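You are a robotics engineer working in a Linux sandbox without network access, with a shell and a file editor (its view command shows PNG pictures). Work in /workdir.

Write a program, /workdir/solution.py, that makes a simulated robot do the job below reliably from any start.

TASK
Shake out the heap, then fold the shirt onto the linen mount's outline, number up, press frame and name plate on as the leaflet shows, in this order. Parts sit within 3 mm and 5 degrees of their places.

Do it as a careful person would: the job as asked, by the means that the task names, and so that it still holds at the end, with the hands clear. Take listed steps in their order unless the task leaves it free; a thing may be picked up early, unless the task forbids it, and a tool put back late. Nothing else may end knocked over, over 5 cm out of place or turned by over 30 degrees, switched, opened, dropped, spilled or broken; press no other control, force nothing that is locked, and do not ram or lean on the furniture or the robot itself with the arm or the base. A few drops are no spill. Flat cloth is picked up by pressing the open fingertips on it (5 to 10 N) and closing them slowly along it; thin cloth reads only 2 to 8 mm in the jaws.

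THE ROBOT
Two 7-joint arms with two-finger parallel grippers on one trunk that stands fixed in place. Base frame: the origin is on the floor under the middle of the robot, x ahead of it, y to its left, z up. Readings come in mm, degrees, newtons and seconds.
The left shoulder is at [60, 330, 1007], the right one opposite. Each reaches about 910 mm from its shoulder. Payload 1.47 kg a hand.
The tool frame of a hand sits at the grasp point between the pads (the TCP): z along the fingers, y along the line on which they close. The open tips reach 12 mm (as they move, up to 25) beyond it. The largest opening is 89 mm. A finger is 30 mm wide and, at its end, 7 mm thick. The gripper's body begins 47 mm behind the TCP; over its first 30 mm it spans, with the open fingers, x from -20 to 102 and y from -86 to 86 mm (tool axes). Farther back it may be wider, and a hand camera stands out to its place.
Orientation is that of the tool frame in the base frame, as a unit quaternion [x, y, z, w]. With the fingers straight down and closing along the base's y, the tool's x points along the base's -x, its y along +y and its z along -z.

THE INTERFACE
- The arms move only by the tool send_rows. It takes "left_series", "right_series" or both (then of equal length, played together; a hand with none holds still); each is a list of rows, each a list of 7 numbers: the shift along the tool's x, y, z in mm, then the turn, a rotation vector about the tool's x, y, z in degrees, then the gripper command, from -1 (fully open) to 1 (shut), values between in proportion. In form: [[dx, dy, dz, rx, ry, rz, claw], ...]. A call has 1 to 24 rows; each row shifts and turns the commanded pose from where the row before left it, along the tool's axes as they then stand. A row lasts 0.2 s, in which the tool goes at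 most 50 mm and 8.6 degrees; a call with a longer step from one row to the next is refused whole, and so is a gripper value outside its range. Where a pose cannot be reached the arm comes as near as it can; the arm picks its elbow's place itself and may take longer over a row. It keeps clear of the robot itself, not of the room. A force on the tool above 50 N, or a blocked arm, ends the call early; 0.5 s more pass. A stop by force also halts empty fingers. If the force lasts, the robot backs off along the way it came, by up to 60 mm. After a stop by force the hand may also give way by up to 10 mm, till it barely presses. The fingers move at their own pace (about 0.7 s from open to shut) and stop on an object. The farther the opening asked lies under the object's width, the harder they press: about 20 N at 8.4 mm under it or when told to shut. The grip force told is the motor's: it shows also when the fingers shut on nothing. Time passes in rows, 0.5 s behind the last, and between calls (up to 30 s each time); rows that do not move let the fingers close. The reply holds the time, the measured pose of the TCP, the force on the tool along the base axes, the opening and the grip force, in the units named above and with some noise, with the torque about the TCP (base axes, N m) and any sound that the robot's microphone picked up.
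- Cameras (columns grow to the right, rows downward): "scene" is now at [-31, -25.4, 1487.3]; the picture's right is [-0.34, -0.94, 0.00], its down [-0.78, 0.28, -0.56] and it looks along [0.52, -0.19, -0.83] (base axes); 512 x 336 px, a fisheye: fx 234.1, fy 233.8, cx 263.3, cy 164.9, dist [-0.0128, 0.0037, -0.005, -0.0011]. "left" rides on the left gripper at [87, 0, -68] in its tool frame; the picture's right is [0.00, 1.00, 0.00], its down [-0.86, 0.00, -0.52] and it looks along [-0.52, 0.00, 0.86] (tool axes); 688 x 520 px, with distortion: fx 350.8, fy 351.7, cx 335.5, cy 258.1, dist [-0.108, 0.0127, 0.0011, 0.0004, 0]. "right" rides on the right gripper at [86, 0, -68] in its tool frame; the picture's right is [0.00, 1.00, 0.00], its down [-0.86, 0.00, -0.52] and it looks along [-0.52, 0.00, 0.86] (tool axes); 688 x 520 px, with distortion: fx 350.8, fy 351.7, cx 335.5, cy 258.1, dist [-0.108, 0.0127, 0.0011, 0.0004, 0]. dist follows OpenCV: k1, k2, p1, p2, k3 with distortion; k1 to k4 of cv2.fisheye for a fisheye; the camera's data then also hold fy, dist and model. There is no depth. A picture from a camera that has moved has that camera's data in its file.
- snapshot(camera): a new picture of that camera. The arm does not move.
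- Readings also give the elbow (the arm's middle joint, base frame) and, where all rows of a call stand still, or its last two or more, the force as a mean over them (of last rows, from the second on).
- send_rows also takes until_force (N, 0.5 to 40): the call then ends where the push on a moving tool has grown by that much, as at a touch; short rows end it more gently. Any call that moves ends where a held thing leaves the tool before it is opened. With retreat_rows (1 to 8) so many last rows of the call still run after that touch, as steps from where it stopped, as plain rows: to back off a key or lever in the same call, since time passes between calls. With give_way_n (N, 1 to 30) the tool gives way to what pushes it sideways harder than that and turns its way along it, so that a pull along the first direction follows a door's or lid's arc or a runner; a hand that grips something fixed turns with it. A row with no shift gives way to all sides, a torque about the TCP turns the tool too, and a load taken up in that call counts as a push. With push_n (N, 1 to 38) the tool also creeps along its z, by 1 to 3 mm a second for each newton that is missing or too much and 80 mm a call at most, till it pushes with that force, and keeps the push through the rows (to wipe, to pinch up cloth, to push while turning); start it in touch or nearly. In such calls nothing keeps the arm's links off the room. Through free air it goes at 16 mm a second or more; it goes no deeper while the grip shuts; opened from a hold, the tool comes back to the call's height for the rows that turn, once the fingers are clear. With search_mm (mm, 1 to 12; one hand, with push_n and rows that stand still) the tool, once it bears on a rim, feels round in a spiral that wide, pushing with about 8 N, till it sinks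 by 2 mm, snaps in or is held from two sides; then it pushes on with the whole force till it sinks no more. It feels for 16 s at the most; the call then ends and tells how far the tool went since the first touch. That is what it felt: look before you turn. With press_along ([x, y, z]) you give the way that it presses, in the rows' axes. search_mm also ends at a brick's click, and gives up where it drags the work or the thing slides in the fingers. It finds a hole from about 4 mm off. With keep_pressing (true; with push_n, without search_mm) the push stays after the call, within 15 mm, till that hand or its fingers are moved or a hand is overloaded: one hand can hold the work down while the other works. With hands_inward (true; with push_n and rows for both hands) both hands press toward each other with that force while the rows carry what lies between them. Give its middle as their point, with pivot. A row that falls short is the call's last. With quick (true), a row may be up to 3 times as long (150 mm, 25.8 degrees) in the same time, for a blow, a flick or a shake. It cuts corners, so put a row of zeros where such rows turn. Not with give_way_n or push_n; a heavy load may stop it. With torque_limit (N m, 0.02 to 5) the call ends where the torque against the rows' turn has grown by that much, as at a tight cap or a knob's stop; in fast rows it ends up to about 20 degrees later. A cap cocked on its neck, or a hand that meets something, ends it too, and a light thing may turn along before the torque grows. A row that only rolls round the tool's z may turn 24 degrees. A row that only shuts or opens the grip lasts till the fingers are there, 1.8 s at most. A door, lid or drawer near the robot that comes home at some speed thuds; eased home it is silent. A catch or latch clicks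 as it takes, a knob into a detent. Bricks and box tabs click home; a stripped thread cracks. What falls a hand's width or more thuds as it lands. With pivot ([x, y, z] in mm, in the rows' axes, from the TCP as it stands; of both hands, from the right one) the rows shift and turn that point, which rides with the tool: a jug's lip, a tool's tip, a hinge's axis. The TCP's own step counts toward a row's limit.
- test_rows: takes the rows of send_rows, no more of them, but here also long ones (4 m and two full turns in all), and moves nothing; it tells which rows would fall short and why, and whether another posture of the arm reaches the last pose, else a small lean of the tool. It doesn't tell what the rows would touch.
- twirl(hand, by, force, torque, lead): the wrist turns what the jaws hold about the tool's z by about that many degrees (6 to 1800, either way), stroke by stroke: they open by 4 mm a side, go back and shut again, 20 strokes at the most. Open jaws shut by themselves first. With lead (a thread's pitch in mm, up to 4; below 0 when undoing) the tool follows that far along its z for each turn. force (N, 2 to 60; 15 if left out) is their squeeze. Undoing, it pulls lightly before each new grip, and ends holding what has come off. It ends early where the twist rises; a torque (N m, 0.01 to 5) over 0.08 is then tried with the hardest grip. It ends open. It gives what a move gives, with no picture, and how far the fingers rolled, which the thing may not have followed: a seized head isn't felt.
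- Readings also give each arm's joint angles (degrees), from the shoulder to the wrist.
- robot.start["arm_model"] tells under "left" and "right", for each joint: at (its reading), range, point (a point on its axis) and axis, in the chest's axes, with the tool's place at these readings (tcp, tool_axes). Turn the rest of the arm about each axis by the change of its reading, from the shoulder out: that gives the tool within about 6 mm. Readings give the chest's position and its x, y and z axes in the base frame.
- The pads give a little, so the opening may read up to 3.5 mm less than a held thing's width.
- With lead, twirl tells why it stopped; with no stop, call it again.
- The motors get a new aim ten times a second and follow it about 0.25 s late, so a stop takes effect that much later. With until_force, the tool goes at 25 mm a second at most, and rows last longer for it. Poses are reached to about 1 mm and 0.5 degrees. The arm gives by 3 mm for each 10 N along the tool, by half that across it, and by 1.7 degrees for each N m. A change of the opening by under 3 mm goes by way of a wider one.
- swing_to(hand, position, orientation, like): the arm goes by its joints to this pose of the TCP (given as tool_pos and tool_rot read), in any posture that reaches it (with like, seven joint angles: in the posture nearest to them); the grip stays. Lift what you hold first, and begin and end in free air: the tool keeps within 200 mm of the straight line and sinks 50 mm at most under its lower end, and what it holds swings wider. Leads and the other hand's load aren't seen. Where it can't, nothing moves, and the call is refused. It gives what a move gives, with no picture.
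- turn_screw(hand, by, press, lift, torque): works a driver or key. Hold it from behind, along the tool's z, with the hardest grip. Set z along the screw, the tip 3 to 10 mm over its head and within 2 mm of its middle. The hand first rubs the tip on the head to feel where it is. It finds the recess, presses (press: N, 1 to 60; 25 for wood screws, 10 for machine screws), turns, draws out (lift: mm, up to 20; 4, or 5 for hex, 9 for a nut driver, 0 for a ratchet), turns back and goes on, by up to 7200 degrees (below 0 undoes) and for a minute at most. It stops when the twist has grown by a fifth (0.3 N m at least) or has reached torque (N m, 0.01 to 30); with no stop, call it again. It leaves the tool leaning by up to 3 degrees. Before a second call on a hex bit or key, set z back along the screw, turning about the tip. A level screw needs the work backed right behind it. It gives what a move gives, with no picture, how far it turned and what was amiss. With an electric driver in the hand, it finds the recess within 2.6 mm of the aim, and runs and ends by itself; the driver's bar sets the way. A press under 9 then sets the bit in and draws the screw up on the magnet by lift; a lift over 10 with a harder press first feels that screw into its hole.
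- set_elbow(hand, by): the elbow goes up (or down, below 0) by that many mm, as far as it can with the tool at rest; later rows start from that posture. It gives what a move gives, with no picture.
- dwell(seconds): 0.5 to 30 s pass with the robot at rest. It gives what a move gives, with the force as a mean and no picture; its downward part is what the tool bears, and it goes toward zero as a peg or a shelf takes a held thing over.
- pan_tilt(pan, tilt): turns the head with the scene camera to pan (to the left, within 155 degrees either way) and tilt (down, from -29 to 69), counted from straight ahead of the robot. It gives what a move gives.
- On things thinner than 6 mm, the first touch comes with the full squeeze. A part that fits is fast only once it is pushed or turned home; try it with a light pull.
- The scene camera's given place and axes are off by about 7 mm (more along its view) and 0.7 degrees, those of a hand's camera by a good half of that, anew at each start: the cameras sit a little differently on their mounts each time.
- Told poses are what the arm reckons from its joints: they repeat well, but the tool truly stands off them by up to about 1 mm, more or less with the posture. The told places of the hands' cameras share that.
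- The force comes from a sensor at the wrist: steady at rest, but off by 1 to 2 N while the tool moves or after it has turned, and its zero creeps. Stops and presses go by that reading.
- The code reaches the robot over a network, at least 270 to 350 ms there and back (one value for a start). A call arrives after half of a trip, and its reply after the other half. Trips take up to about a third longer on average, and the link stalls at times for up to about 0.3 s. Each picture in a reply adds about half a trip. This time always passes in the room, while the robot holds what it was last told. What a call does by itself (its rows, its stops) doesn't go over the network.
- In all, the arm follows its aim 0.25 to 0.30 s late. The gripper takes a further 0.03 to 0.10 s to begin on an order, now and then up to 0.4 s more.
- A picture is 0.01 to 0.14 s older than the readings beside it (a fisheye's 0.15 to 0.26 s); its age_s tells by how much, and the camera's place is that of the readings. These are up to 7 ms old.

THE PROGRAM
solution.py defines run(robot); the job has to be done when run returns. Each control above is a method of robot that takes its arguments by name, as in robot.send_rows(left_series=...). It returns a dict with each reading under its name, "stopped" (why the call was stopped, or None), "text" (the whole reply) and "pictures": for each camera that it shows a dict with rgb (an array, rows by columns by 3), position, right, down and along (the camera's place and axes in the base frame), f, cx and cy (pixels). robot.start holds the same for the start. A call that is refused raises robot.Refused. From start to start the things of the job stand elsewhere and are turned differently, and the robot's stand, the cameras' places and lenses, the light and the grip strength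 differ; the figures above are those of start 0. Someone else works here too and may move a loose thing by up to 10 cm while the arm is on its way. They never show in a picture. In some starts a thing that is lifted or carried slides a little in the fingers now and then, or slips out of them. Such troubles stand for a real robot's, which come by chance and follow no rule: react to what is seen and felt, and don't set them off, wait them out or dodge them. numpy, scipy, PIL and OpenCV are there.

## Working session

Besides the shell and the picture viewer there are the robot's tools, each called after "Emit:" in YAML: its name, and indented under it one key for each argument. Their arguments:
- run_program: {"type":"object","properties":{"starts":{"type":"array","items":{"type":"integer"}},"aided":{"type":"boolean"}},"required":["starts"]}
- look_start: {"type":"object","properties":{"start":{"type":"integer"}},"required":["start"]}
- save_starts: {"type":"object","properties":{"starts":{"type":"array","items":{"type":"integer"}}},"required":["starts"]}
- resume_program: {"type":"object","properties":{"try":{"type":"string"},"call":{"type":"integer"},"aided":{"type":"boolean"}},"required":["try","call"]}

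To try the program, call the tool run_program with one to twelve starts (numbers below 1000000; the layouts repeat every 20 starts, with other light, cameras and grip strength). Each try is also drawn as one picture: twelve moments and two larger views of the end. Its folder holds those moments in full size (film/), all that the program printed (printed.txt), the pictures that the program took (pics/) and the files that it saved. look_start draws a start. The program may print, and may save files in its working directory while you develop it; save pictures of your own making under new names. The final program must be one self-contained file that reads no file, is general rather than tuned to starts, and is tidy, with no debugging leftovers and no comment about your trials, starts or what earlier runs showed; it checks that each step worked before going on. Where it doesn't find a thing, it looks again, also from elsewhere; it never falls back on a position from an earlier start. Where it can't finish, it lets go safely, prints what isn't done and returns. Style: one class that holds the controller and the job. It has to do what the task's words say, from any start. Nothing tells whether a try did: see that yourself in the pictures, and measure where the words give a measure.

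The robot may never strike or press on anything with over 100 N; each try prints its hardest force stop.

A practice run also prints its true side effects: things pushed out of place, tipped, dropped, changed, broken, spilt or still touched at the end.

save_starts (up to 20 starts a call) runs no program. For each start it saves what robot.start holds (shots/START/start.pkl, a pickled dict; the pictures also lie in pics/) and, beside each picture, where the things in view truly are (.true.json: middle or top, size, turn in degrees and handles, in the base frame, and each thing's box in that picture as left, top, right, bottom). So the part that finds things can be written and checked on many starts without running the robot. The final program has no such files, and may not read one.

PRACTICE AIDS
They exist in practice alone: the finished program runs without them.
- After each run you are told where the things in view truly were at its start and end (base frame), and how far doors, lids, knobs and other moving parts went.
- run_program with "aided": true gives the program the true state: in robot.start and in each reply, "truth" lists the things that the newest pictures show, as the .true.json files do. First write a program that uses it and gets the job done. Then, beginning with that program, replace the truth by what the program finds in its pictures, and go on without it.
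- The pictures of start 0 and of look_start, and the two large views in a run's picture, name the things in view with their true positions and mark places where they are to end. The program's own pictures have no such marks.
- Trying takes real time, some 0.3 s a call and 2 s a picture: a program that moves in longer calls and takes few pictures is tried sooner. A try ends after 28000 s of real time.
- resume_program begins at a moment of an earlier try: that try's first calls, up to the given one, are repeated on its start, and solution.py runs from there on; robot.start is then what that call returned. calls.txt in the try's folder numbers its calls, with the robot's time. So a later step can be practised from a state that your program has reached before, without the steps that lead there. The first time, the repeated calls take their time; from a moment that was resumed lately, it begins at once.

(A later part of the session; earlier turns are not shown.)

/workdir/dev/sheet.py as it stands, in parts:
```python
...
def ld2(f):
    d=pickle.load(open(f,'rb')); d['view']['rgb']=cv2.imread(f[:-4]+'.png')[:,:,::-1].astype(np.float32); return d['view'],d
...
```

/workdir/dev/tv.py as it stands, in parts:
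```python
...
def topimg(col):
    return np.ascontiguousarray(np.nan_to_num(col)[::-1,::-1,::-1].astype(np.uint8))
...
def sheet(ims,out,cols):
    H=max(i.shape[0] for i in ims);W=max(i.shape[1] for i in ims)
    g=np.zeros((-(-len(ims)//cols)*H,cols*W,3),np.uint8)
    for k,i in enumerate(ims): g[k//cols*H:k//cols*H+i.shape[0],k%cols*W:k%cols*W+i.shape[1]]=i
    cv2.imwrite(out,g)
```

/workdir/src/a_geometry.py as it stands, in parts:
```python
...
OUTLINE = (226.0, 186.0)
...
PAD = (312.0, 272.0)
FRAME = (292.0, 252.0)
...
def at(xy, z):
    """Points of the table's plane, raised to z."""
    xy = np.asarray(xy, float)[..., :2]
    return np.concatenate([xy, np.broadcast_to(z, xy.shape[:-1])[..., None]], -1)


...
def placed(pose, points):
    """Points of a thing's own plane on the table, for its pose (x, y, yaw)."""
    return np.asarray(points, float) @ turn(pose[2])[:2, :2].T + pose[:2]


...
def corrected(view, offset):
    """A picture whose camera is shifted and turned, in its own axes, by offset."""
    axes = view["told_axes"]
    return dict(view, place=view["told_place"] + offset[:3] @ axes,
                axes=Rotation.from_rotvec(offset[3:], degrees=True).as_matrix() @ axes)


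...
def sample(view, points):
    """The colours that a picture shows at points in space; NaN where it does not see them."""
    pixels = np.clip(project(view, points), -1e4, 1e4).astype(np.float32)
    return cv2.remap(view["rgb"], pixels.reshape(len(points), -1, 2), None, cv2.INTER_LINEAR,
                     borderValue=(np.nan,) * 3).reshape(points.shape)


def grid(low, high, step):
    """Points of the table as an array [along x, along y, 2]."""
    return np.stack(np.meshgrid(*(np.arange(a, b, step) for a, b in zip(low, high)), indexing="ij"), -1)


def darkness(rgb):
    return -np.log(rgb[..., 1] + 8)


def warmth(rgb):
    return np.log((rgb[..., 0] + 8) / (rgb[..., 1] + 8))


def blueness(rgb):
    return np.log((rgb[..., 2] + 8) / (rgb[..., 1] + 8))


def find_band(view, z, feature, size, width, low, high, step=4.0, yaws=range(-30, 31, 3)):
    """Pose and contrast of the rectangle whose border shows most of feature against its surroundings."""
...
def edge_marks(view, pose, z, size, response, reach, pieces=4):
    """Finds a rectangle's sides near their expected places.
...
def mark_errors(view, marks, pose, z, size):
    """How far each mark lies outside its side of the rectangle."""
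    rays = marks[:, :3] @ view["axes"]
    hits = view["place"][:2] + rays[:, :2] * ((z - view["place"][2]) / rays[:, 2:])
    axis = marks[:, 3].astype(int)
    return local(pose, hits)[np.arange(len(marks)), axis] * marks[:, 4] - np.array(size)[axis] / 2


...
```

```bash
cd /workdir; cat dev/base.py dev/mock.py dev/sheet.py dev/kin.py dev/grid.py; ls runs/012_start0 | head -80; nproc; free -g
```

```text
import numpy as np, cv2, pickle, time, os, re
from scipy.spatial.transform import Rotation as Rot

HANDS = ("left", "right")
SIDE = {"left": 1, "right": -1}
OTHER = {"left": "right", "right": "left"}
DOWN = np.diag([-1.0, 1.0, -1.0])
TABLE = 740.0
X, Y, Z = np.eye(3)

def rot(axis, deg):
    return Rot.from_euler(axis, deg, degrees=True).as_matrix()

def down(yaw=0.0, lean=0.0, toward=0.0):
    """fingers down, turned by yaw, then leaning so that they point toward that heading"""
    a = np.radians(toward)
    return Rot.from_rotvec(np.array([np.sin(a), -np.cos(a), 0]) * lean, degrees=True).as_matrix() @ rot("z", yaw) @ DOWN

def inward(h, lean=0.0, turn=0.0):
    return rot("z", turn) @ down(90 * SIDE[h], lean, -90 * SIDE[h])

def outward(h, lean=0.0, toward=-90.0, yaw=270.0):
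    """mirrored for the right hand; toward -90 is inward, 0 is ahead"""
    return down(yaw * SIDE[h], lean, toward * SIDE[h])

def quat(R): return [float(v) for v in Rot.from_matrix(R).as_quat()]

def claw_for(gap):
    return float(np.clip(1 - 2 * gap / 89.0, -1, 1))

class Base:
    def __init__(self, robot):
        self.robot = robot
        self.last = robot.start
        self.gap = {h: (0.0 if robot.start[h + "_finger_force"] > 5 else robot.start[h + "_finger_gap"]) for h in HANDS}
        self.aim = {h: (self.pos(h), self.ori(h)) for h in HANDS}
        self.t0 = time.time()
        self.k = 0
        m = re.search(r"start(\d+)", os.getcwd())
        self.sid = int(m.group(1)) if m else -1
        self.logf = open("log.txt", "a")
    def pos(self, h): return np.array(self.last[h + "_tool_pos"], float)
    def ori(self, h): return Rot.from_quat(self.last[h + "_tool_rot"]).as_matrix()
    def say(self, *a):
        print(*a, file=self.logf, flush=True)
    def call(self, name, **kw):
        r = getattr(self.robot, name)(**kw)
        self.k += 1
        if "left_tool_pos" in r: self.last = r
        return r
    def truth(self, name="blue team shirt"):
        for t in self.last.get("truth") or []:
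            if t["name"] == name: return t
    def tell(self, *names):
        for n in names:
            t = self.truth(n)
            self.say("   true", n, t and (t["centre"], t["yaw"], t["tilt"], t["foot_top_z"]))
    def corners(self):
        t = self.truth()
        return np.array(t["own_corners"] + [t["neck"]])
    def log(self, tag="", hands=HANDS):
        r = self.last
        s = f"#{self.k} {tag} t={r['clock']} real={time.time()-self.t0:.0f} stop={r['stopped']}"
        for h in hands:
            e = self.pos(h) - self.aim[h][0]
            s += f"\n     {h[0]} {np.round(self.pos(h)).astype(int).tolist()} e{np.round(e,1).tolist()} F{r[h+'_force']} g{r[h+'_finger_gap']}/{r[h+'_finger_force']:.0f} q{np.round(r[h+'_joint angles']).astype(int).tolist()} el{np.round(r[h+'_elbow']).astype(int).tolist()}"
        extra = [l for l in r["text"].split("\n") if not re.match(r"(clock|left_|right_|chest|head|left joints|right joints)", l)]
        if extra: s += "\n     " + " | ".join(extra)
        self.say(s)
    def snap(self, cam, name=None):
        r = self.call("snapshot", camera=cam)
        pic = r["pictures"][cam]
        if name:
            name = f"p{self.k:03d}_{name}_{cam[0]}"
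            pickle.dump({"pic": pic, "state": {k: v for k, v in r.items() if k not in ("pictures",)}}, open(name + ".pkl", "wb"))
            cv2.imwrite(name + ".png", np.asarray(pic["rgb"])[:, :, ::-1])
            t = self.truth()
            self.say("   pic", name, t and (np.array(t["own_corners"] + [t["neck"]]).astype(int).tolist(), t["lies_open"], {k: v for k, v in t.items() if k not in ("name","centre","corners","own_corners","neck","lies_open","box")}))
        return pic
    def go(self, *legs, step=48.0, turn=8.3, tag=None, **kw):
        """legs: dicts {hand: (p, R, gap), "rows": n}; None keeps a value"""
        hands = [h for h in HANDS if any(h in leg for leg in legs)]
        series = {h: [] for h in hands}
        for leg in legs:
            n, lines = leg.get("rows", 1), {}
            for h in hands:
                p, R = self.aim[h]
                q, Q, g = (tuple(leg.get(h, ())) + (None,) * 3)[:3]
                q = p if q is None else np.array(q, float)
                rv = np.zeros(3) if Q is None else Rot.from_matrix(R.T @ Q).as_rotvec(degrees=True)
                n = max(n, int(np.ceil(np.linalg.norm(q - p) / leg.get("step", step) - 1e-6)), int(np.ceil(np.linalg.norm(rv) / leg.get("turn", turn) - 1e-6)))
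                lines[h] = (q - p, rv, self.gap[h] if g is None else g)
            for h, (d, rv, g) in lines.items():
                p, R = self.aim[h]
                for k in range(n):
                    gk = self.gap[h] + (g - self.gap[h]) * (k + 1) / n if leg.get("ramp") else g
                    series[h].append([*map(float, R.T @ d / n), *map(float, rv / n), claw_for(gk)])
                    R = R @ Rot.from_rotvec(rv / n, degrees=True).as_matrix()
                self.aim[h], self.gap[h] = (p + d, R), g
        total = len(series[hands[0]])
        for i in range(0, total, 24):
            part = {h + "_series": s[i:i + 24] for h, s in series.items()}
            a = np.array(sum(part.values(), []))
            quick = np.linalg.norm(a[:, :3], axis=1).max() > 49.9 or np.linalg.norm(a[:, 3:6], axis=1).max() > 8.55
            r = self.call("send_rows", **part, **({"quick": True} if quick else {}), **kw)
            if r["stopped"]: break
        if tag: self.log(tag, hands)
        m = re.search(r"short by ([0-9.]+) mm", r["text"])
        if m and float(m.group(1)) > 25 and r["clock"]: 
            self.log("ABORT", hands); raise SystemExit
        for h in hands:
            p, R = self.aim[h]
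            if r["stopped"] or kw or np.linalg.norm(p - self.pos(h)) > 4 or Rot.from_matrix(R.T @ self.ori(h)).magnitude() > 0.035:
                self.aim[h] = (self.pos(h), self.ori(h))
        return r
    def swing(self, h, p, R, like=None):
        r = self.call("swing_to", hand=h, position=[float(v) for v in p], orientation=quat(R), **({"like": like} if like else {}))
        self.aim[h] = (np.array(p, float), R)
        self.log("swing", [h])
FAST = dict(step=100.0, turn=20.0)
"""Crude stand-in for the robot: catches coding and sign errors. usage: mock.py start [init]"""
import sys, os, json, pickle, time, numpy as np, cv2
from scipy.spatial.transform import Rotation as Rot
from scipy.sparse import csr_matrix
from scipy.sparse.csgraph import dijkstra
sys.path.insert(0, '/workdir'); sys.path.insert(0, '/workdir/dev')
import solution as S
from kin import Kin
H = S.HANDS
POLY = np.array([(0,-152),(255,-152),(245,-205),(325,-240),(385,-160),(405,-70),(392,0),(405,70),(385,160),(325,240),(245,205),(255,152),(0,152)], np.float32)
class Sheet:
    def __init__(s, pose):
        from scipy.spatial import Delaunay
        pts = [a + (b - a) * t for a, b in zip(POLY, np.roll(POLY, -1, 0)) for t in np.arange(0, 1, 1 / max(1, round(np.linalg.norm(b - a) / 24)))]
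        pts += [(u, v) for i, u in enumerate(np.arange(20, 400, 21)) for v in np.arange(-240 + 12 * (i % 2), 241, 24) if cv2.pointPolygonTest(POLY, (float(u), float(v)), True) > 12]
        s.uv = np.array(pts, float); T = Delaunay(s.uv).simplices
        s.T = np.array([t for t in T if cv2.pointPolygonTest(POLY, tuple(map(float, s.uv[t].mean(0))), True) > 1])
        E = {tuple(sorted((t[i], t[(i + 1) % 3]))) for t in s.T for i in range(3)}; s.E = np.array(list(E))
        s.L = np.linalg.norm(s.uv[s.E[:, 0]] - s.uv[s.E[:, 1]], axis=1); n = len(s.uv)
        s.D = np.linalg.norm(s.uv[:, None] - s.uv[None], axis=2)
        B = np.argwhere(np.triu((s.D > 35) & (s.D < 50))); s.E = np.vstack([s.E, B]); s.w = np.r_[np.ones(len(s.L)), np.full(len(B), 0.012)]
        s.L = s.D[s.E[:, 0], s.E[:, 1]]; m = len(s.E)
        s.A = csr_matrix((np.r_[np.ones(m), -np.ones(m)], (np.r_[s.E[:, 0], s.E[:, 1]], np.r_[np.arange(m), np.arange(m)])), (n, m))
        s.p = S.at(S.placed(np.array(pose), s.uv), 742.); s.v = np.zeros_like(s.p); s.held = {}; s.awake = 0; s.face = 1; s.layer = np.zeros(n)
        s.marks = [np.linalg.norm(s.uv - q, axis=1).argmin() for q in ((0,-152),(0,152),(325,-240),(325,240),(392,0))]
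    def step(s, tips, ground, dt=0.01):
        old = s.p.copy(); s.v *= 0.95; s.v[:, 2] -= 9810 * dt; s.p = s.p + s.v * dt; g = np.minimum(ground(old[:, :2]) + 2, old[:, 2] + 1)
        for it in range(10):
            d = s.p[s.E[:, 1]] - s.p[s.E[:, 0]]; l = np.linalg.norm(d, axis=1) + 1e-9
            s.p += 0.28 * (s.A @ (d * (s.w * (1 - s.L / l))[:, None]))
            for h, (idx, off) in s.held.items():
                for i, o in zip(idx, off):
                    if i == idx[0]:
                        r = s.p - tips[h]; l = np.linalg.norm(r, axis=1) + 1e-9; s.p -= r * (np.maximum(l - s.D[i] - 10, 0) / l)[:, None]
                s.p[idx] = tips[h] + off
            on = s.p[:, 2] < g; s.p[on, 2] = g[on]
        slip = s.p[on, :2] - old[on, :2]; l = np.linalg.norm(slip, axis=1, keepdims=True) + 1e-9
        s.p[on, :2] -= slip * np.minimum(1, 0.9 / l)
        s.v = (s.p - old) / dt; up = s.p[:, 2] > g + 8; s.clock = getattr(s, 'clock', 0) + dt; s.layer[up] = s.clock
class Robot:
    class Refused(Exception): pass
    def __init__(s, sid, init):
        s.start = pickle.load(open(f'/workdir/shots/{sid%20}/start.pkl', 'rb')); T = {t['name']: t for t in json.load(open(f'/workdir/shots/{sid%20}/pics/000_scene.true.json'))['things']}
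        s.mount = np.array([*T['linen mount']['centre'][:2], 0.]); f = T['glazed box frame']; s.frame = np.array([*f['centre'][:2], f['yaw'] + 90])
        s.pose = {h: (np.array(s.start[h + '_tool_pos']), Rot.from_quat(s.start[h + '_tool_rot']).as_matrix()) for h in H}; s.gap = dict.fromkeys(H, 89.); s.t = 0
        s.scene = pickle.load(open('/workdir/runs/005_start0/p004_start_s.pkl', 'rb'))['pic']; s.kin = {h: Kin(s.start, h) for h in H}; s.q = {h: np.array([10, -20, 0, 110, 0, 90, 95.]) for h in H}
        y = s.mount[1] - 350; s.cloth = c = Sheet({'flat': (690, y, 180), 'up': (300, y, 0), 'down': (300, y, 0), 'heap': (250, y, 10)}[init])
        if init in ('flat', 'down'): c.face = -1
        if init == 'heap':
            c.p[:, 2] += 200; c.held = {'left': ([150], np.zeros((1, 3)))}
            for k in range(300): c.step({'left': np.array([400, y, 1200 - 1.4 * k])}, s.ground)
            c.held = {}
            for k in range(50): c.step({}, s.ground)
    def ground(s, xy):
        return 740 + np.where(S.beyond(s.frame, S.FRAME, xy) < 0, 83, 18 * (S.beyond(s.mount, S.PAD, xy) < 0) + 9 * (S.beyond(s.mount, S.LINEN, xy) < 0))
    def tips(s): return {h: p + 24.5 * R[:, 2] for h, (p, R) in s.pose.items()}
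    def truth(s):
        m = s.cloth.p[s.cloth.marks].round().tolist(); return [dict(name='blue team shirt', own_corners=m[:4], neck=m[4])]
    def reply(s, stopped=None, text=''):
        r = dict(stopped=stopped, text='clock: 0' + text, clock=round(s.t, 1), truth=s.truth())
        for h in H:
            r.update({h + '_tool_pos': s.pose[h][0].tolist(), h + '_tool_rot': Rot.from_matrix(s.pose[h][1]).as_quat().tolist(), h + '_force': [0, 0, 0], h + '_finger_force': 0, h + '_ft_torque': [0, 0, 0],
                      h + '_finger_gap': 5. if h in s.cloth.held else s.gap[h], h + '_joint angles': s.q[h].tolist(), h + '_elbow': [0, 0, 0]})
        return r
    def swing_to(s, hand, position, orientation, like=None):
        s.pose[hand] = np.array(position), Rot.from_quat(orientation).as_matrix(); return s.reply()
    def pan_tilt(s, pan, tilt): return s.reply()
    def dwell(s, seconds): return s.reply()
    def settle(s, before, n=20):
        c = s.cloth; after = s.tips(); s.t += n * 0.01
        if c.held: c.awake = 6
        if c.awake:
            c.awake -= 1
            for k in range(n): c.step({h: before[h] + (after[h] - before[h]) * (k + 1) / n for h in H}, s.ground)
    def send_rows(s, left_series=None, right_series=None, quick=False, until_force=None, push_n=None, **kw):
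        ser = {h: v for h, v in (('left', left_series), ('right', right_series)) if v}; json.dumps([ser, kw]); text = ''; c = s.cloth
        A = np.array(list(ser.values())); k = 3 if quick else 1
        assert A.shape[1] <= 24 and np.linalg.norm(A[..., :3], axis=-1).max() <= 50 * k and np.linalg.norm(A[..., 3:6], axis=-1).max() <= 8.6 * k and not (quick and push_n), A
        if push_n:
            for h in ser:
                p, R = s.pose[h]; t = s.tips()[h]; s.pose[h] = p + R[:, 2] * (t[2] - s.ground(t[:2]) - 3) / -R[2, 2], R
        stopped = None
        for i in range(A.shape[1]):
            before = s.tips()
            for h, rows in ser.items():
                p, R = s.pose[h]; r = np.array(rows[i]); s.pose[h] = p, R = p + R @ r[:3], R @ Rot.from_rotvec(r[3:6], degrees=True).as_matrix(); gap = (1 - r[6]) * 44.5; t = s.tips()[h]
                if gap < 1 and s.gap[h] >= 1:
                    d = np.linalg.norm(c.p - t, axis=1); idx = np.argsort(d)[:(d < 24).sum()]
                    if len(idx): c.held[h] = (idx, (c.p[idx] - t) * 0.6)
                if gap > 10: c.held.pop(h, None)
                s.gap[h] = gap
                s.q[h], e, a = s.kin[h].ik(p, R, s.q[h], iters=19, rest=np.array([10, -20, 0, 110, 0, 90, 0.]))
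                if e > 4 or a > 2: text += f'\nWARN {h} row {i} ik {e:.0f} {a:.0f}'
                span = np.linalg.norm(p - 250 * R[:, 2] - S.SHOULDER[h])
                if not 225 < span < 722: text += f'\nWARN {h} row {i} span {span:.0f}'
                body = np.vstack([p + S.BODY @ R.T, t]); 
                if (body[:, 2] < s.ground(body[:, :2]) - 1).any(): text += f'\nWARN {h} row {i} hits'
            chains = [np.array([p + R @ q for q in ((0, 0, -60), (60, 0, -75), (0, 45, -65), (0, -45, -65), (0, 0, -150), (0, 0, -250))]) for p, R in s.pose.values()]
            d = np.linalg.norm(chains[0][:, None] - chains[1][None], axis=2).min()
            if d < 100: text += f'\nWARN row {i} hands {d:.0f}'
            s.settle(before)
            if until_force:
                t = s.tips()
                if len(c.held) == 2 and np.linalg.norm(t['left'] - t['right']) > c.D[c.held['left'][0][0], c.held['right'][0][0]] + 10 or any(t[h][2] < s.ground(t[h][:2]) + 1 for h in ser):
                    stopped = 'the force on the tool changed by as much as was asked'; break
        for k in range(4): s.settle(s.tips())
        if 'WARN' in text: print(round(s.t), text.replace('\n', '|')[:200])
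        return s.reply(stopped, text)
    def snapshot(s, camera):
        if camera == 'scene': pic = dict(s.scene)
        else:
            p, R = s.pose[camera]; pic = dict(s.start['pictures'][camera], position=p + R @ S.CAMERA, right=R[:, 1], down=R @ [-0.857, 0, -0.515], along=R @ [-0.515, 0, 0.857])
        v = dict(pic, place=np.array(pic['position']), axes=np.array([pic['right'], pic['down'], pic['along']])); im = np.zeros_like(pic['rgb']); im[:] = (120, 140, 120)
        def fill(P, col):
            if ((P - v['place']) @ v['axes'][2] > 30).all():
                q = S.project(v, P)
                if np.ptp(q, axis=0).max() < 900: cv2.fillPoly(im, [np.clip(q * 16, -1e6, 1e6).astype(np.int32)], col, cv2.LINE_AA, 4)
        def rect(pose, size, z, col):
            C = np.array([(1, 1), (1, -1), (-1, -1), (-1, 1)]) * size / 2
            fill(S.at(S.placed(pose, [a + (b - a) * t for a, b in zip(C, np.roll(C, -1, 0)) for t in np.arange(0, 1, .1)]), z), col)
        rect(s.mount, S.PAD, 758., (200, 150, 95)); rect(s.mount, S.LINEN, 767., (190, 170, 135)); rect(s.mount, np.add(S.OUTLINE, 1), 767., (120, 105, 85)); rect(s.mount, np.add(S.OUTLINE, -3), 767., (190, 170, 135))
        for z in np.linspace(751, 823, 12): rect(s.frame, S.FRAME, z, (50, 42, 40))
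        rect(s.frame, np.add(S.FRAME, -50), 812., (150, 115, 75))
        c = s.cloth; P = c.p[c.T]; mid = P.mean(1); n = np.cross(P[:, 1] - P[:, 0], P[:, 2] - P[:, 0]); n /= np.linalg.norm(n, axis=1, keepdims=True) + 1e-9; uv = c.uv[c.T].mean(1)
        front = ((v['place'] - mid) * n).sum(1) * c.face > 0; low = mid[:, 2] < s.ground(mid[:, :2]) + 8
        for k in np.argsort(np.where(low, c.layer[c.T].mean(1) - 1e5, -np.linalg.norm(mid - v['place'], axis=1))):
            white = front[k] and 260 < uv[k, 0] < 330 and abs(uv[k, 1]) < 25
            fill(P[k], (220, 220, 220) if white else tuple(np.array((70, 95, 145.)) * (0.75 + 0.2 * abs(n[k, 2]) + 0.12 * front[k])))
        s.t += 0.4
        return dict(pictures={camera: dict(pic, rgb=im)}, truth=s.truth(), clock=s.t)
if __name__ == '__main__':
    sid = int(sys.argv[1]); d = f'/tmp/mock/m_start{sid}'; os.system(f'rm -rf {d}; mkdir -p {d}'); os.chdir(d)
    S.run(Robot(sid, sys.argv[2]))
"""usage: sheet.py out cols cell files(pkl)...  hand pictures as top views, scene pictures as they are"""
import sys, pickle, numpy as np, cv2
exec(open('/workdir/dev/tv.py').read())
def ld2(f):
    d=pickle.load(open(f,'rb')); d['view']['rgb']=cv2.imread(f[:-4]+'.png')[:,:,::-1].astype(np.float32); return d['view'],d
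def ground(d,xy):
    return 740+np.where(beyond(d['frame'],FRAME,xy)<0,83,18*(beyond(d['mount'],PAD,xy)<0)+9*(beyond(d['mount'],LINEN,xy)<0))
def tile(f,cell,half=(300,330),marks=True):
    v,d=ld2(f)
    if f[-5]=='s' or d['lane'] is None:
        im=cv2.imread(f[:-4]+'.png'); 
        if f[-5]=='s': im=im[:300,90:420]
        im=cv2.resize(im,(int(2*half[1]/cell),int(2*half[0]/cell)),interpolation=cv2.INTER_CUBIC)
    else:
        c=np.array([468 if half[0]>=290 else v['place'][0],v['place'][1]]); P=grid(c-half,c+half,cell)
        im=topimg(sample(v,at(P,(ground(d,P) if beyond(d['mount'],PAD,c)<0 else 740)+3)))
        s=shirt(d)
        if s is not None and marks:
            for k,p in enumerate(s): cv2.putText(im,'hhssn'[k],tuple(np.add(pix(P,p,cell),(-3,3))),0,0.38,(0,255,255))
    p=f.split('/'); cv2.putText(im,p[-2].split('start')[-1]+' '+p[-1][1:-6],(2,12),0,0.42,(255,255,255),1,cv2.LINE_AA)
    return im
if __name__=='__main__':
    import os
    half=tuple(map(int,os.environ.get('HALF','300,330').split(',')))
    sheet([tile(f,float(sys.argv[3]),half,not os.environ.get('NOMARK')) for f in sys.argv[4:]],sys.argv[1],int(sys.argv[2]))
import numpy as np, pickle
from scipy.spatial.transform import Rotation as Rot
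class Kin:
    def __init__(self, start, h):
        m = start["arm_model"][h]
        self.c = np.array(start["chest position"]); A = np.array(start["chest axes"]).T
        self.at = np.array(m["at"]); self.rng = np.array(m["range"])
        self.pt = np.array(m["point"]) @ A.T + self.c; self.ax = np.array(m["axis"]) @ A.T
        self.ax /= np.linalg.norm(self.ax, axis=1)[:, None]
        self.tcp = A @ m["tcp"] + self.c; self.R = A @ np.array(m["tool_axes"]).T
    def fk(self, q, full=False):
        Rs = Rot.from_rotvec(self.ax * np.radians(q - self.at)[:, None]).as_matrix()
        R, t = np.eye(3), np.zeros(3); P, A = [], []
        for i in range(7):
            P.append(R @ self.pt[i] + t); A.append(R @ self.ax[i])
            t = t + R @ (self.pt[i] - Rs[i] @ self.pt[i]); R = R @ Rs[i]
        p, Q = R @ self.tcp + t, R @ self.R
        return (p, Q, np.array(P), np.array(A)) if full else (p, Q)
    def ik(self, p, Q, q0, iters=60, rest=None):
        q = np.array(q0, float)
        for k in range(iters):
            a, B, P, A = self.fk(q, True)
            e = np.r_[(p - a) / 300, Rot.from_matrix(Q @ B.T).as_rotvec()]
            if np.abs(e).max() < 1e-3 and k > 3: break
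            J = np.vstack([np.cross(A, a - P).T / 300, A.T])
            Ji = J.T @ np.linalg.inv(J @ J.T + 2e-3 * np.eye(6))
            dq = Ji @ e
            if rest is not None and k < iters - 15:
                dq += (np.eye(7) - Ji @ J) @ np.radians(rest - q) * 0.1
            dq *= min(1, 0.3 / max(np.abs(dq).max(), 1e-9))
            q = np.clip(q + np.degrees(dq), self.rng[:, 0] + 1, self.rng[:, 1] - 1)
        a, B = self.fk(q)
        return q, np.linalg.norm(p - a), np.degrees(Rot.from_matrix(Q @ B.T).magnitude())
import sys, cv2, numpy as np, glob, os
# usage: grid.py out cols scale files...
out, cols, sc = sys.argv[1], int(sys.argv[2]), float(sys.argv[3])
ims=[]
for f in sys.argv[4:]:
    flip = f.endswith('@')
    f=f.rstrip('@')
    im=cv2.imread(f)
    if im is None: continue
    if flip: im=im[::-1,::-1].copy()
    im=cv2.resize(im,None,fx=sc,fy=sc,interpolation=cv2.INTER_AREA if sc<1 else cv2.INTER_CUBIC)
    p=f.split('/')
    cv2.putText(im,(p[-2][:14]+'/' if len(p)>1 else '')+p[-1][:-4],(3,13),0,0.42,(0,255,255),1,cv2.LINE_AA)
    ims.append(im)
H=max(i.shape[0] for i in ims);W=max(i.shape[1] for i in ims)
rows=-(-len(ims)//cols)
g=np.zeros((rows*H,cols*W,3),np.uint8)
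for k,i in enumerate(ims):
    g[k//cols*H:k//cols*H+i.shape[0],k%cols*W:k%cols*W+i.shape[1]]=i
cv2.imwrite(out,g)
calls.txt
film
film.png
log.txt
p004_survey_s.pkl
p004_survey_s.png
p006_search_l.pkl
p006_search_l.png
p008_calibrate_l.pkl
p008_calibrate_l.png
p010_calibrate_l.pkl
p010_calibrate_l.png
p012_calibrate_l.pkl
p012_calibrate_l.png
p014_search_r.pkl
p014_search_r.png
p016_calibrate_r.pkl
p016_calibrate_r.png
p018_calibrate_r.pkl
p018_calibrate_r.png
p020_calibrate_r.pkl
p020_calibrate_r.png
p023_shake_out_r.pkl
p023_shake_out_r.png
p027_dangle_s.pkl
p027_dangle_s.png
p029_dangle_r.pkl
p029_dangle_r.png
p033_dangle_s.pkl
p033_dangle_s.png
p035_dangle_l.pkl
p035_dangle_l.png
p043_shake_out_r.pkl
p043_shake_out_r.png
p047_hang_by_hem_s.pkl
p047_hang_by_hem_s.png
p050_shake_out_r.pkl
p050_shake_out_r.png
p054_held_s.pkl
p054_held_s.png
p056_fold_r.pkl
p056_fold_r.png
p060_held_s.pkl
p060_held_s.png
p062_fold_r.pkl
p062_fold_r.png
p066_held_s.pkl
p066_held_s.png
p068_fold_r.pkl
p068_fold_r.png
p073_turn_onto_mount_s.pkl
p073_turn_onto_mount_s.png
p075_held_s.pkl
p075_held_s.png
p077_fold_l.pkl
p077_fold_l.png
pics
printed.txt
solution.py
2
               total        used        free      shared  buff/cache   available
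Mem:               3           0           3           0           0           3
Swap:              0           0           0
```

View /workdir/start0/pics/000_scene.png

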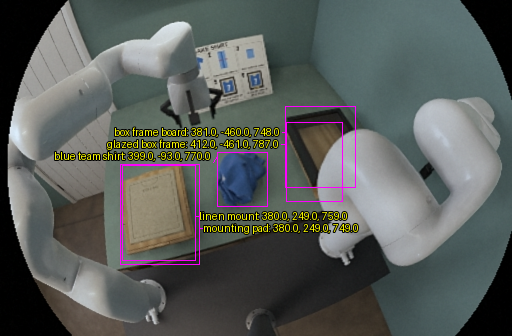

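```bash
cd /workdir; cat dev/tv.py; cat dev/sub.py; ls pics | head -30; python3 dev/grid.py /tmp/a.png 3 0.6 runs/012_start{0,7,19}/p0{14,16,18}_*_r.png; cat shots/0/pics/000_scene.true.json | head -c 3000
```

```text
import sys, pickle, glob, json, time
exec(open('/workdir/src/a_geometry.py').read())
def mkview(pic, offset=np.zeros(6)):
    u,_,v=np.linalg.svd(np.array([pic["right"],pic["down"],pic["along"]],float))
    return corrected(dict(pic, rgb=np.asarray(pic["rgb"],np.float32), told_place=np.array(pic["position"],float), told_axes=u@v), offset)
def ld(f):
    d=pickle.load(open(f,'rb')); return mkview(d['pic']), d.get('state')
def tr(st,name):
    for t in st.get('truth') or []:
        if t['name']==name: return t
exec(open('/workdir/src/b_cloth.py').read())
def shirt(st):
    t=tr(st,'blue team shirt'); return None if t is None else np.array(t['own_corners']+[t['neck']])
def topimg(col):
    return np.ascontiguousarray(np.nan_to_num(col)[::-1,::-1,::-1].astype(np.uint8))
def pix(P,xy,cell=2.0):
    return (int(round((P[-1,-1,1]-xy[1])/cell)),int(round((P[-1,-1,0]-xy[0])/cell)))
def sheet(ims,out,cols):
    H=max(i.shape[0] for i in ims);W=max(i.shape[1] for i in ims)
    g=np.zeros((-(-len(ims)//cols)*H,cols*W,3),np.uint8)
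    for k,i in enumerate(ims): g[k//cols*H:k//cols*H+i.shape[0],k%cols*W:k%cols*W+i.shape[1]]=i
    cv2.imwrite(out,g)
def sub(f,a,b,count=1):
    f=f if '/' in f else __import__('glob').glob('/workdir/src/'+f+'_*.py')[0]
    s=open(f).read(); assert s.count(a)>=1,a; assert count!=1 or s.count(a)==1,('many',a); open(f,'w').write(s.replace(a,b))
{"time_s": 0.0, "things": [{"name": "blue team shirt", "centre": [399.0, -93.0, 770.0], "corners": [[291.0, -92.0, 751.0], [439.0, -207.0, 748.0], [495.0, -137.0, 742.0], [385.0, -5.0, 749.0]], "top_z": 838.0, "own_corners": [[329.0, -101.0, 742.0], [383.0, -95.0, 741.0], [435.0, -195.0, 741.0], [339.0, -18.0, 741.0]], "lies_open": 0.2, "neck": [484.0, -119.0, 744.0], "box": [217, 152, 267, 206]}, {"name": "glazed box frame", "centre": [412.0, -461.0, 787.0], "size": [252.0, 292.0, 72.0], "yaw": -92.0, "tilt": 0, "foot_top_z": [751.0, 823.0], "box": [285, 106, 355, 187]}, {"name": "name plate", "centre": [238.0, -453.0, 757.0], "size": [66.0, 16.0, 12.0], "yaw": -92.0, "tilt": 0, "foot_top_z": [751.0, 763.0]}, {"name": "linen mount", "centre": [380.0, 249.0, 759.0], "size": [252.0, 292.0, 15.0], "yaw": -90.0, "tilt": 0, "foot_top_z": [752.0, 767.0], "box": [122, 165, 195, 260]}, {"name": "mounting pad", "centre": [380.0, 249.0, 749.0], "size": [272.0, 312.0, 18.0], "yaw": -90.0, "tilt": 0, "foot_top_z": [740.0, 758.0], "box": [120, 164, 199, 264]}, {"name": "box frame board", "centre": [381.0, -460.0, 748.0], "size": [255.0, 325.0, 17.0], "yaw": -92.0, "tilt": 0, "foot_top_z": [740.0, 757.0], "box": [286, 122, 342, 201]}]}
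```

View /tmp/a.png

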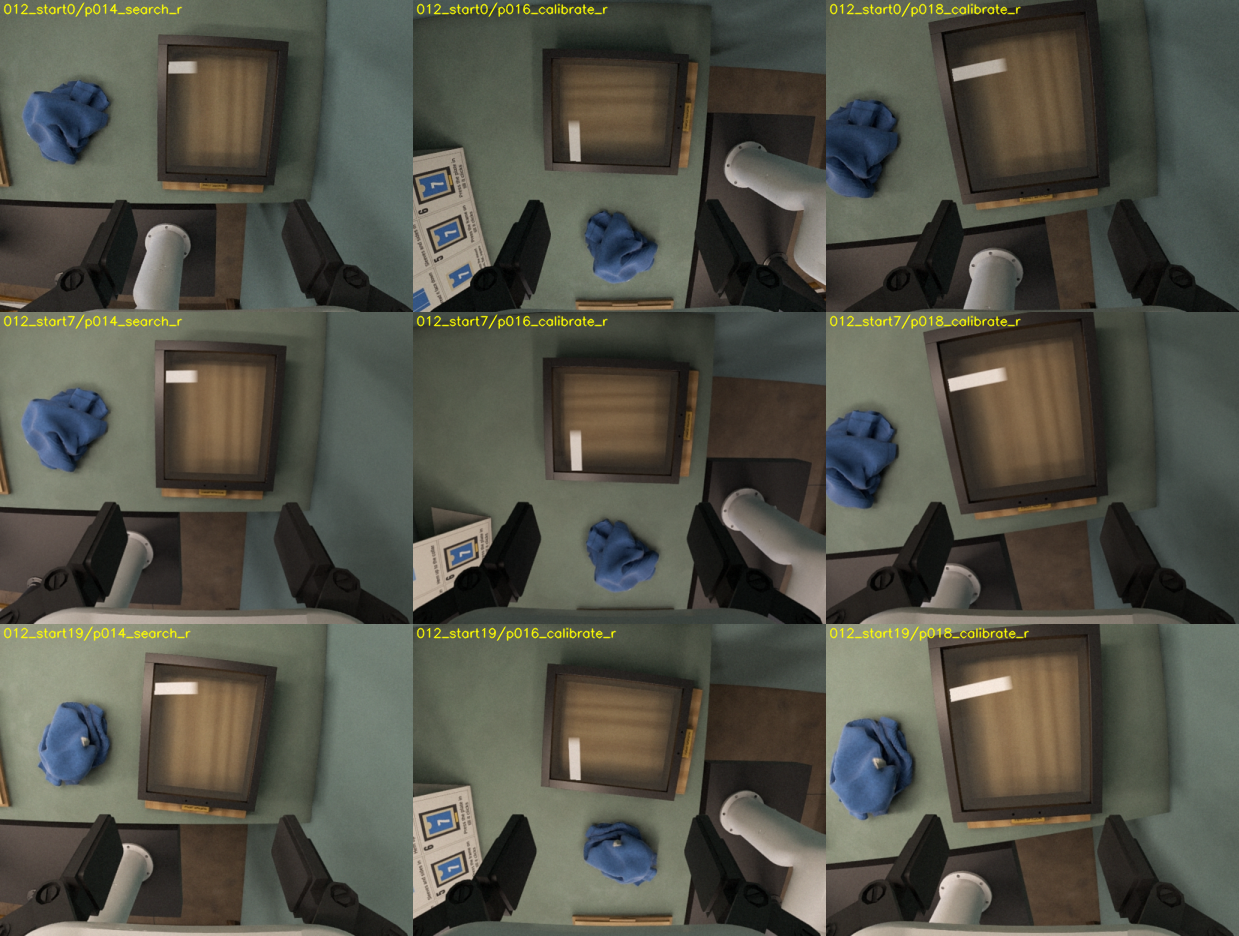

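```bash
cd /workdir; cat > /tmp/prof.py <<'E'
import glob,pickle,numpy as np,sys
exec(open('/workdir/dev/sheet.py').read().split("if __name__")[0])
np.set_printoptions(precision=2,suppress=True,linewidth=220)
ims=[]
for s in (0,7,19,2):
    f=sorted(glob.glob(f'runs/012_start{s}/p0[012]*_calibrate_r.pkl'))[1]
    v,P=ld2(f); v=corrected(v,np.zeros(6))
    t=[t for t in P['truth'] if t['name']=='glazed box frame'][0]; T=np.array([*t['centre'][:2],t['yaw']+90])
    G=grid((-210,-170),(190,170),1.0)
    c=sample(v,at(placed(T,G),823.))
    c=cv2.GaussianBlur(c,(0,0),1.0)
    mag=np.log((c[...,0]+8)*(c[...,2]+8))/2-np.log(c[...,1]+8)
    ims+= [topimg(np.clip(c*1.8,0,255)), topimg(np.repeat(np.clip(128+mag*700,0,255)[...,None],3,-1)), topimg(np.repeat(np.clip(128+warmth(c)*400,0,255)[...,None],3,-1))]
sheet(ims,'/tmp/a.png',6)
E
python3 /tmp/prof.py
```

```text
(no output)
```

View /tmp/a.png

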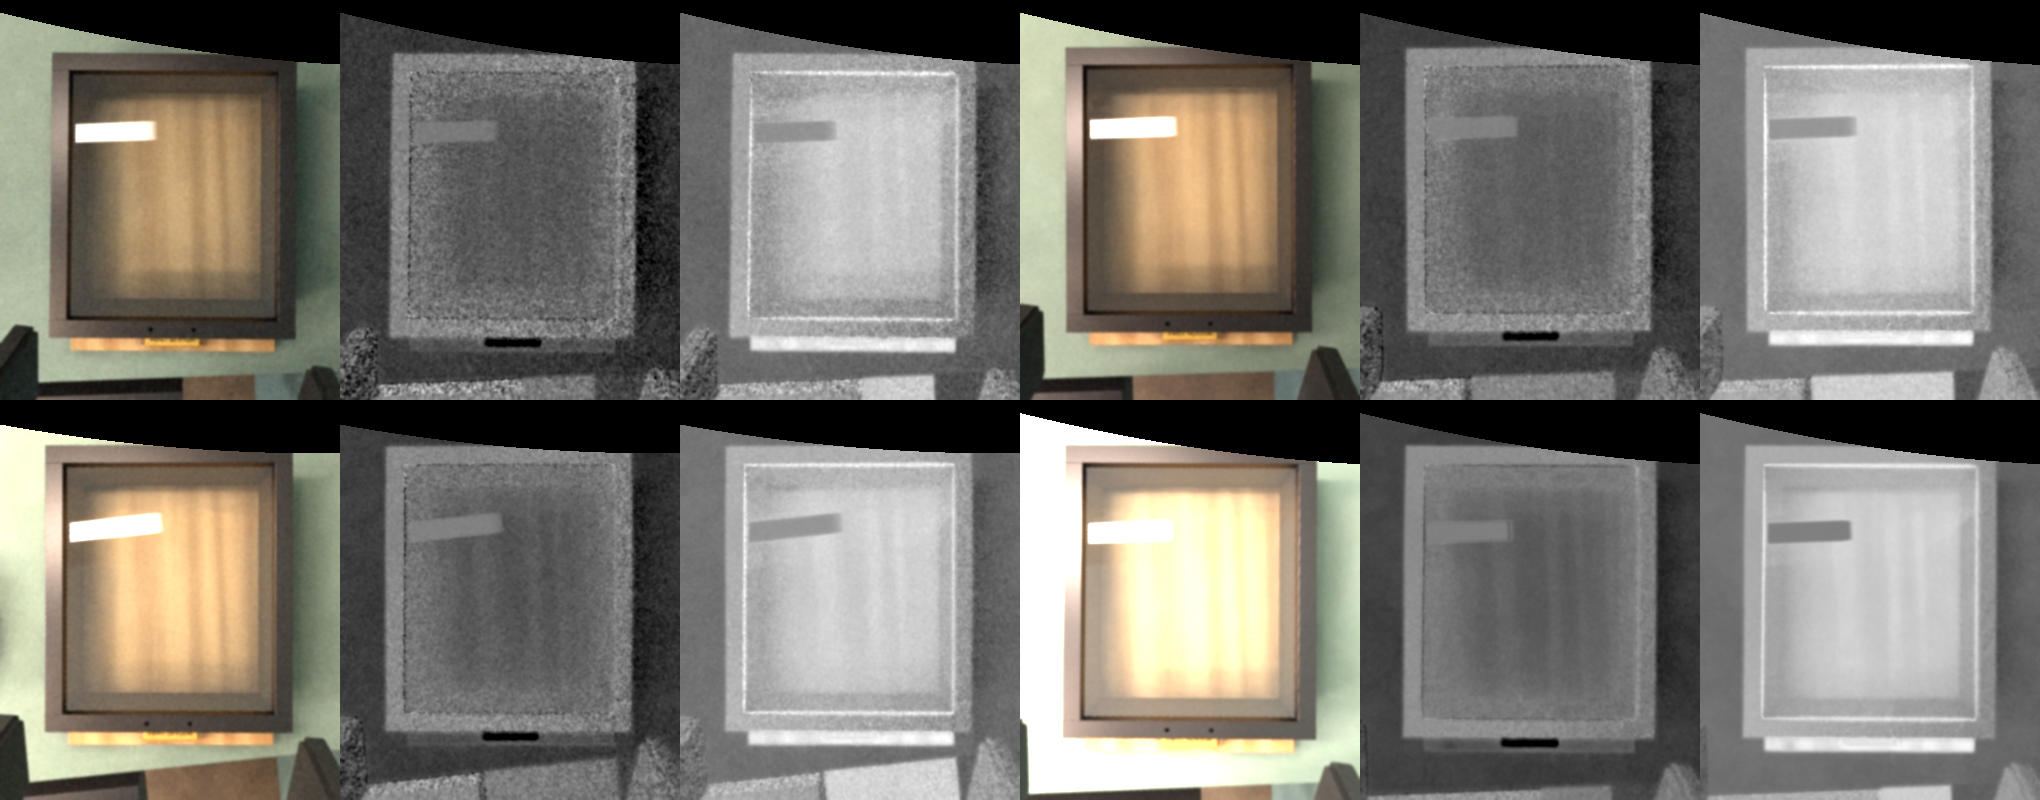

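```bash
cd /workdir; cat > /tmp/cal2.py <<'E'
import glob,pickle,numpy as np,sys,time
exec(open('/workdir/dev/sheet.py').read().split("if __name__")[0])
np.set_printoptions(precision=1,suppress=True,linewidth=220)
def purple(rgb): return warmth(rgb)+blueness(rgb)
K=float(sys.argv[1]); W=float(sys.argv[2])
def frame_edge(profile):
    return ndimage.gaussian_filter1d(-W*darkness(profile)-K*purple(profile),4,axis=0,order=1)
def solve(views, marks, pose, z, size, offset=None):
    spread=np.array([0.5,3,3,4,0.3,0.3,0.3])
    def errors(v):
        o=v[4:] if offset is None else offset
        return np.concatenate([mark_errors(corrected(view,o),m,v[:3],z,size)-v[3] for view,m in zip(views,marks)])
    v=np.array([*pose,0]+([0]*6 if offset is None else []),float)
    w=1.0
    for scale in (3,1,0.6,0.6):
        v=least_squares(lambda v: np.concatenate([w*errors(v)/0.4, v[3:]/spread[:len(v)-3]]),v).x
        e=errors(v); w=1/np.sqrt(1+(e/scale)**2)**2
    return v,e
res={'l':[],'r':[]}
for d in sorted(glob.glob('runs/012_start*'),key=lambda s:int(s.split('start')[1])):
    for cam,name,z0,feat,size0,w,z,size,resp in (('l','linen mount',758,warmth,PAD,24,767,OUTLINE,dark_line),('r','glazed box frame',823,purple,FRAME,16,823,FRAME,frame_edge)):
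        out=[];views=[];marks=[]
        for f in sorted(glob.glob(d+f'/p0[012]*_[sc][ea][al]*_{cam}.pkl')):
            v,P=ld2(f); v=corrected(v,np.zeros(6))
            t=[t for t in P['truth'] if t['name']==name][0]; T=np.array([*t['centre'][:2],t['yaw']+90])
            p,c=find_band(v,z0,feat,size0,w,T[:2]-260,T[:2]+260)
            p0=p
            for reach in (9,4):
                m=edge_marks(v,p,z,size,resp,reach); q,e=solve([v],[m],p,z,size,np.zeros(6)); p=q[:3]
            views.append(v);marks.append(m)
            out.append(f"{p0-T}{c:.2f} {len(m)}")
        q,e=solve(views,marks,p,z,size)
        res[cam].append(q[:3]-T)
        if len(sys.argv)>3: print(d[9:],cam,' '.join(out),'\n     ',q[:3]-T,q[3:],f"{np.median(abs(e)):.2f} {(abs(e)<1).mean():.2f}")
for c in res: print(c,np.round(np.mean(res[c],0),2).tolist(),np.round(np.std(res[c],0),2).tolist(),np.abs(res[c]).max(0))
E
time python3 /tmp/cal2.py 2 1 v; python3 /tmp/cal2.py 1 0;  python3 /tmp/cal2.py 1 1
```

```text
start0 l [4. 4. 0.]0.28 16 [-4.  4.  0.]0.27 16 [0. 4. 0.]0.19 16 [4. 0. 0.]0.27 16 
      [0.2 0.9 0.1] [-1.8 -2.5 -1.7  7.4  0.4 -0.6 -0.1] 0.18 1.00
start0 r [-4. -4. -1.]0.16 16 [ 0.  8. -1.]0.16 16 [-8. -4. -1.]0.14 13 [ 4. -8. -1.]0.17 16 
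      [ 1.7 -0.  -0.4] [-0.4 -4.3 -4.5 -8.5 -0.2  0.1  0. ] 0.22 1.00
start1 l [4. 0. 0.]0.21 16 [0. 0. 3.]0.22 16 [0. 0. 0.]0.16 16 [ 4. -4.  3.]0.22 16 
      [ 1.2 -1.1  0.1] [-2.   4.4  3.9 -1.6 -0.   0.2  0.1] 0.13 1.00
start1 r [-4. -8.  0.]0.18 16 [-4.  0.  0.]0.19 16 [-4. -4.  0.]0.18 14 [ 4. -4.  0.]0.19 16 
      [-0.6 -1.3 -0.4] [-0.2 -2.3 -2.4 -2.6  0.1  0.3 -0. ] 0.20 1.00
start2 l [-4. 12.  3.]0.23 16 [-8. -4.  3.]0.23 16 [-4.  8. -3.]0.18 16 [8. 8. 3.]0.23 16 
      [ 0.3 -0.2  0.3] [-2.7  5.8 -1.1 -5.5 -0.  -0.5 -0.1] 0.18 1.00
start2 r [-4.  0. -1.]0.19 16 [ 0.  0. -1.]0.19 16 [-4.  0. -1.]0.18 13 [-4.  0. -1.]0.19 16 
      [-1.9 -0.4 -0.3] [-0.2 -0.8 -0.6  1.5 -0.1 -0.1  0. ] 0.16 1.00
start5 l [0. 4. 3.]0.24 16 [-4.  0.  3.]0.24 16 [-4.  4. -3.]0.19 16 [4. 4. 3.]0.23 16 
      [1.6 0.4 0.1] [-1.8  3.3 -0.8 -8.   0.2 -0.2 -0. ] 0.18 0.86
start5 r [ 0.  0. -1.]0.16 16 [0. 0. 2.]0.16 16 [0. 0. 2.]0.12 13 [ 0. -4.  2.]0.16 16 
      [ 1.1 -1.3  0. ] [-0.7 -1.2 -2.5 -7.1  0.3 -0.1 -0. ] 0.22 1.00
start6 l [-4.  4.  0.]0.22 16 [-8. -4.  0.]0.22 16 [-4.  4.  0.]0.16 16 [4. 4. 0.]0.22 16 
      [-0.9  0.  -0.3] [-1.9  2.  -3.3  5.   0.1 -0.4 -0.1] 0.18 1.00
start6 r [ 0.  0. -1.]0.18 16 [ 0.  0. -1.]0.18 16 [ 0.  0. -1.]0.14 13 [4. 4. 2.]0.17 16 
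      [-0.3  1.3 -0.1] [ 0.1 -2.4 -2.   6.5  0.2 -0.1 -0. ] 0.17 1.00
start7 l [0. 4. 0.]0.26 16 [-4.  0.  0.]0.26 16 [-4.  0.  0.]0.20 16 [4. 0. 0.]0.24 16 
      [ 0.3 -0.9 -0.1] [-2.1  1.9  0.4  0.1 -0.  -0.3 -0. ] 0.16 1.00
start7 r [0. 0. 2.]0.17 16 [ 0.  0. -1.]0.18 16 [0. 0. 2.]0.14 13 [0. 0. 2.]0.17 16 
      [-0.9  1.1 -0. ] [-0.1  0.9  1.  -7.2  0.3  0.2 -0.1] 0.22 1.00
start8 l [ 8. -4.  0.]0.24 16 [ 4.  8. -3.]0.24 16 [ 0. -4.  0.]0.17 16 [-4. -8.  0.]0.24 16 
      [-0.7 -0.2  0.1] [-1.9 -4.3  1.8 -0.7  0.6  0.1  0.1] 0.15 1.00
start8 r [0. 4. 0.]0.17 16 [4. 4. 0.]0.17 16 [0. 4. 0.]0.15 13 [0. 0. 0.]0.18 16 
      [1.6 1.6 0.6] [-0.4 -0.5  0.4 -6.5  0.  -0.3 -0. ] 0.14 1.00
start9 l [-4. -4. -3.]0.23 16 [ 4. -4. -3.]0.22 16 [-4. -4. -3.]0.16 16 [-4.  4. -3.]0.23 16 
      [ 0.5  1.2 -0.4] [-1.9 -5.2 -1.7 -2.8 -0.3 -0.2 -0. ] 0.13 1.00
start9 r [-4.  0.  1.]0.19 16 [0. 4. 1.]0.20 16 [-4.  0.  1.]0.16 13 [ 0. -4.  1.]0.19 16 
      [ 1.  -0.1  0.1] [-0.5  0.5 -4.3  0.2 -0.1  0.2  0.1] 0.22 1.00
start11 l [-4. -4.  0.]0.24 16 [4. 0. 3.]0.24 16 [-4. -4.  0.]0.18 16 [-4.  0.  3.]0.24 16 
      [-0.5  0.3  0.3] [-2.  -3.4 -0.6 -0.6 -0.1  0.1  0. ] 0.12 1.00
start11 r [8. 8. 1.]0.18 16 [ 8. -4.  1.]0.19 16 [8. 8. 1.]0.15 13 [-4.  8.  1.]0.20 16 
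      [ 0.4 -0.1  0.4] [-0.   3.8  0.1  6.   0.5 -0.3 -0.1] 0.16 1.00
start13 l [-4.  0. -3.]0.24 16 [ 0. -4. -3.]0.24 16 [-4. -4. -3.]0.17 16 [-4.  4. -3.]0.24 16 
      [-0.3 -0.3 -0.4] [-1.8 -0.  -3.1 -3.7 -0.1  0.1  0.1] 0.15 1.00
start13 r [-4.  4.  1.]0.19 16 [0. 4. 1.]0.19 16 [-4.  4. -2.]0.15 13 [-4.  0.  1.]0.19 16 
      [-1.8  0.3 -0.5] [-0.4  0.  -3.8  2.8  0.2 -0.2  0.1] 0.21 1.00
start16 l [ 4. -4.  0.]0.27 16 [4. 4. 0.]0.26 16 [ 0. -4.  0.]0.19 16 [-4. -4.  0.]0.26 16 
      [-0.2 -0.7 -0.3] [-1.8 -2.7  5.3  1.6 -0.1  0.   0.1] 0.15 1.00
start16 r [-4. -4.  1.]0.16 16 [-4.  0.  1.]0.17 16 [-4.  0.  1.]0.13 13 
      [-1.4 -0.1  0.1] [-0.6 -4.6 -1.3 -6.7  0.1 -0.1 -0. ] 0.15 1.00
start19 l [ 0.  4. -3.]0.24 16 [ 0.  0. -3.]0.24 16 [-4.  0. -3.]0.18 16 [ 0.  4. -3.]0.23 16 
      [ 0.9  0.4 -0.4] [-2.4 -0.8 -3.4 -7.5  0.4 -0.2 -0.1] 0.16 0.94
start19 r [0. 0. 0.]0.17 16 [0. 0. 0.]0.18 16 [0. 4. 0.]0.15 12 [0. 0. 0.]0.18 16 
      [-0.  -0.2 -0.1] [-0.1  1.1 -0.1 -5.5  0.3  0.  -0. ] 0.16 1.00
l [0.2, -0.01, -0.07] [0.72, 0.67, 0.27] [1.6 1.2 0.4]
r [-0.09, 0.07, -0.04] [1.22, 0.87, 0.3] [1.9 1.6 0.6]
l [0.2, -0.01, -0.07] [0.72, 0.67, 0.27] [1.6 1.2 0.4]
r [-0.09, 0.1, -0.0] [1.27, 0.85, 0.3] [2.1 1.5 0.5]
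l [0.2, -0.01, -0.07] [0.72, 0.67, 0.27] [1.6 1.2 0.4]
r [-0.06, -0.01, -0.06] [1.22, 0.85, 0.29] [1.9 1.5 0.5]
real	0m41.280s
user	0m33.704s
sys	0m0.321s
```

```bash
cd /workdir; F=""; for s in 0 1 2 5 6 8; do n=$(ls runs/012_start$s/p*_shake_out_?.pkl | tail -1); F="$F $n $(ls runs/012_start$s/p*_fold_?.pkl | head -4)"; echo $s $(ls runs/012_start$s/p*_fold_?.pkl | wc -l); done; HALF=290,270 NOMARK=1 python3 dev/sheet.py /tmp/a.png 5 1.7 $F; grep variant runs/012_start*/log.txt
```

```text
0 4
1 4
2 0
5 1
6 1
8 0
runs/012_start0/log.txt:variant True None 50 20 50.0
runs/012_start1/log.txt:variant False None 75 20 50.0
runs/012_start11/log.txt:variant True None 110 20 50.0
runs/012_start13/log.txt:variant False None 50 20 50.0
runs/012_start16/log.txt:variant True 0.0 75 28 66.0
runs/012_start19/log.txt:variant False 0.0 110 28 66.0
runs/012_start2/log.txt:variant True 0.0 110 28 66.0
runs/012_start5/log.txt:variant False 0.0 50 28 66.0
runs/012_start6/log.txt:variant True None 75 28 66.0
runs/012_start7/log.txt:variant False None 110 28 66.0
runs/012_start8/log.txt:variant True 0.0 50 20 50.0
runs/012_start9/log.txt:variant False 0.0 75 20 50.0ls: cannot access 'runs/012_start2/p*_fold_?.pkl': No such file or directory
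ls: cannot access 'runs/012_start2/p*_fold_?.pkl': No such file or directory
ls: cannot access 'runs/012_start8/p*_fold_?.pkl': No such file or directory
ls: cannot access 'runs/012_start8/p*_fold_?.pkl': No such file or directory
```

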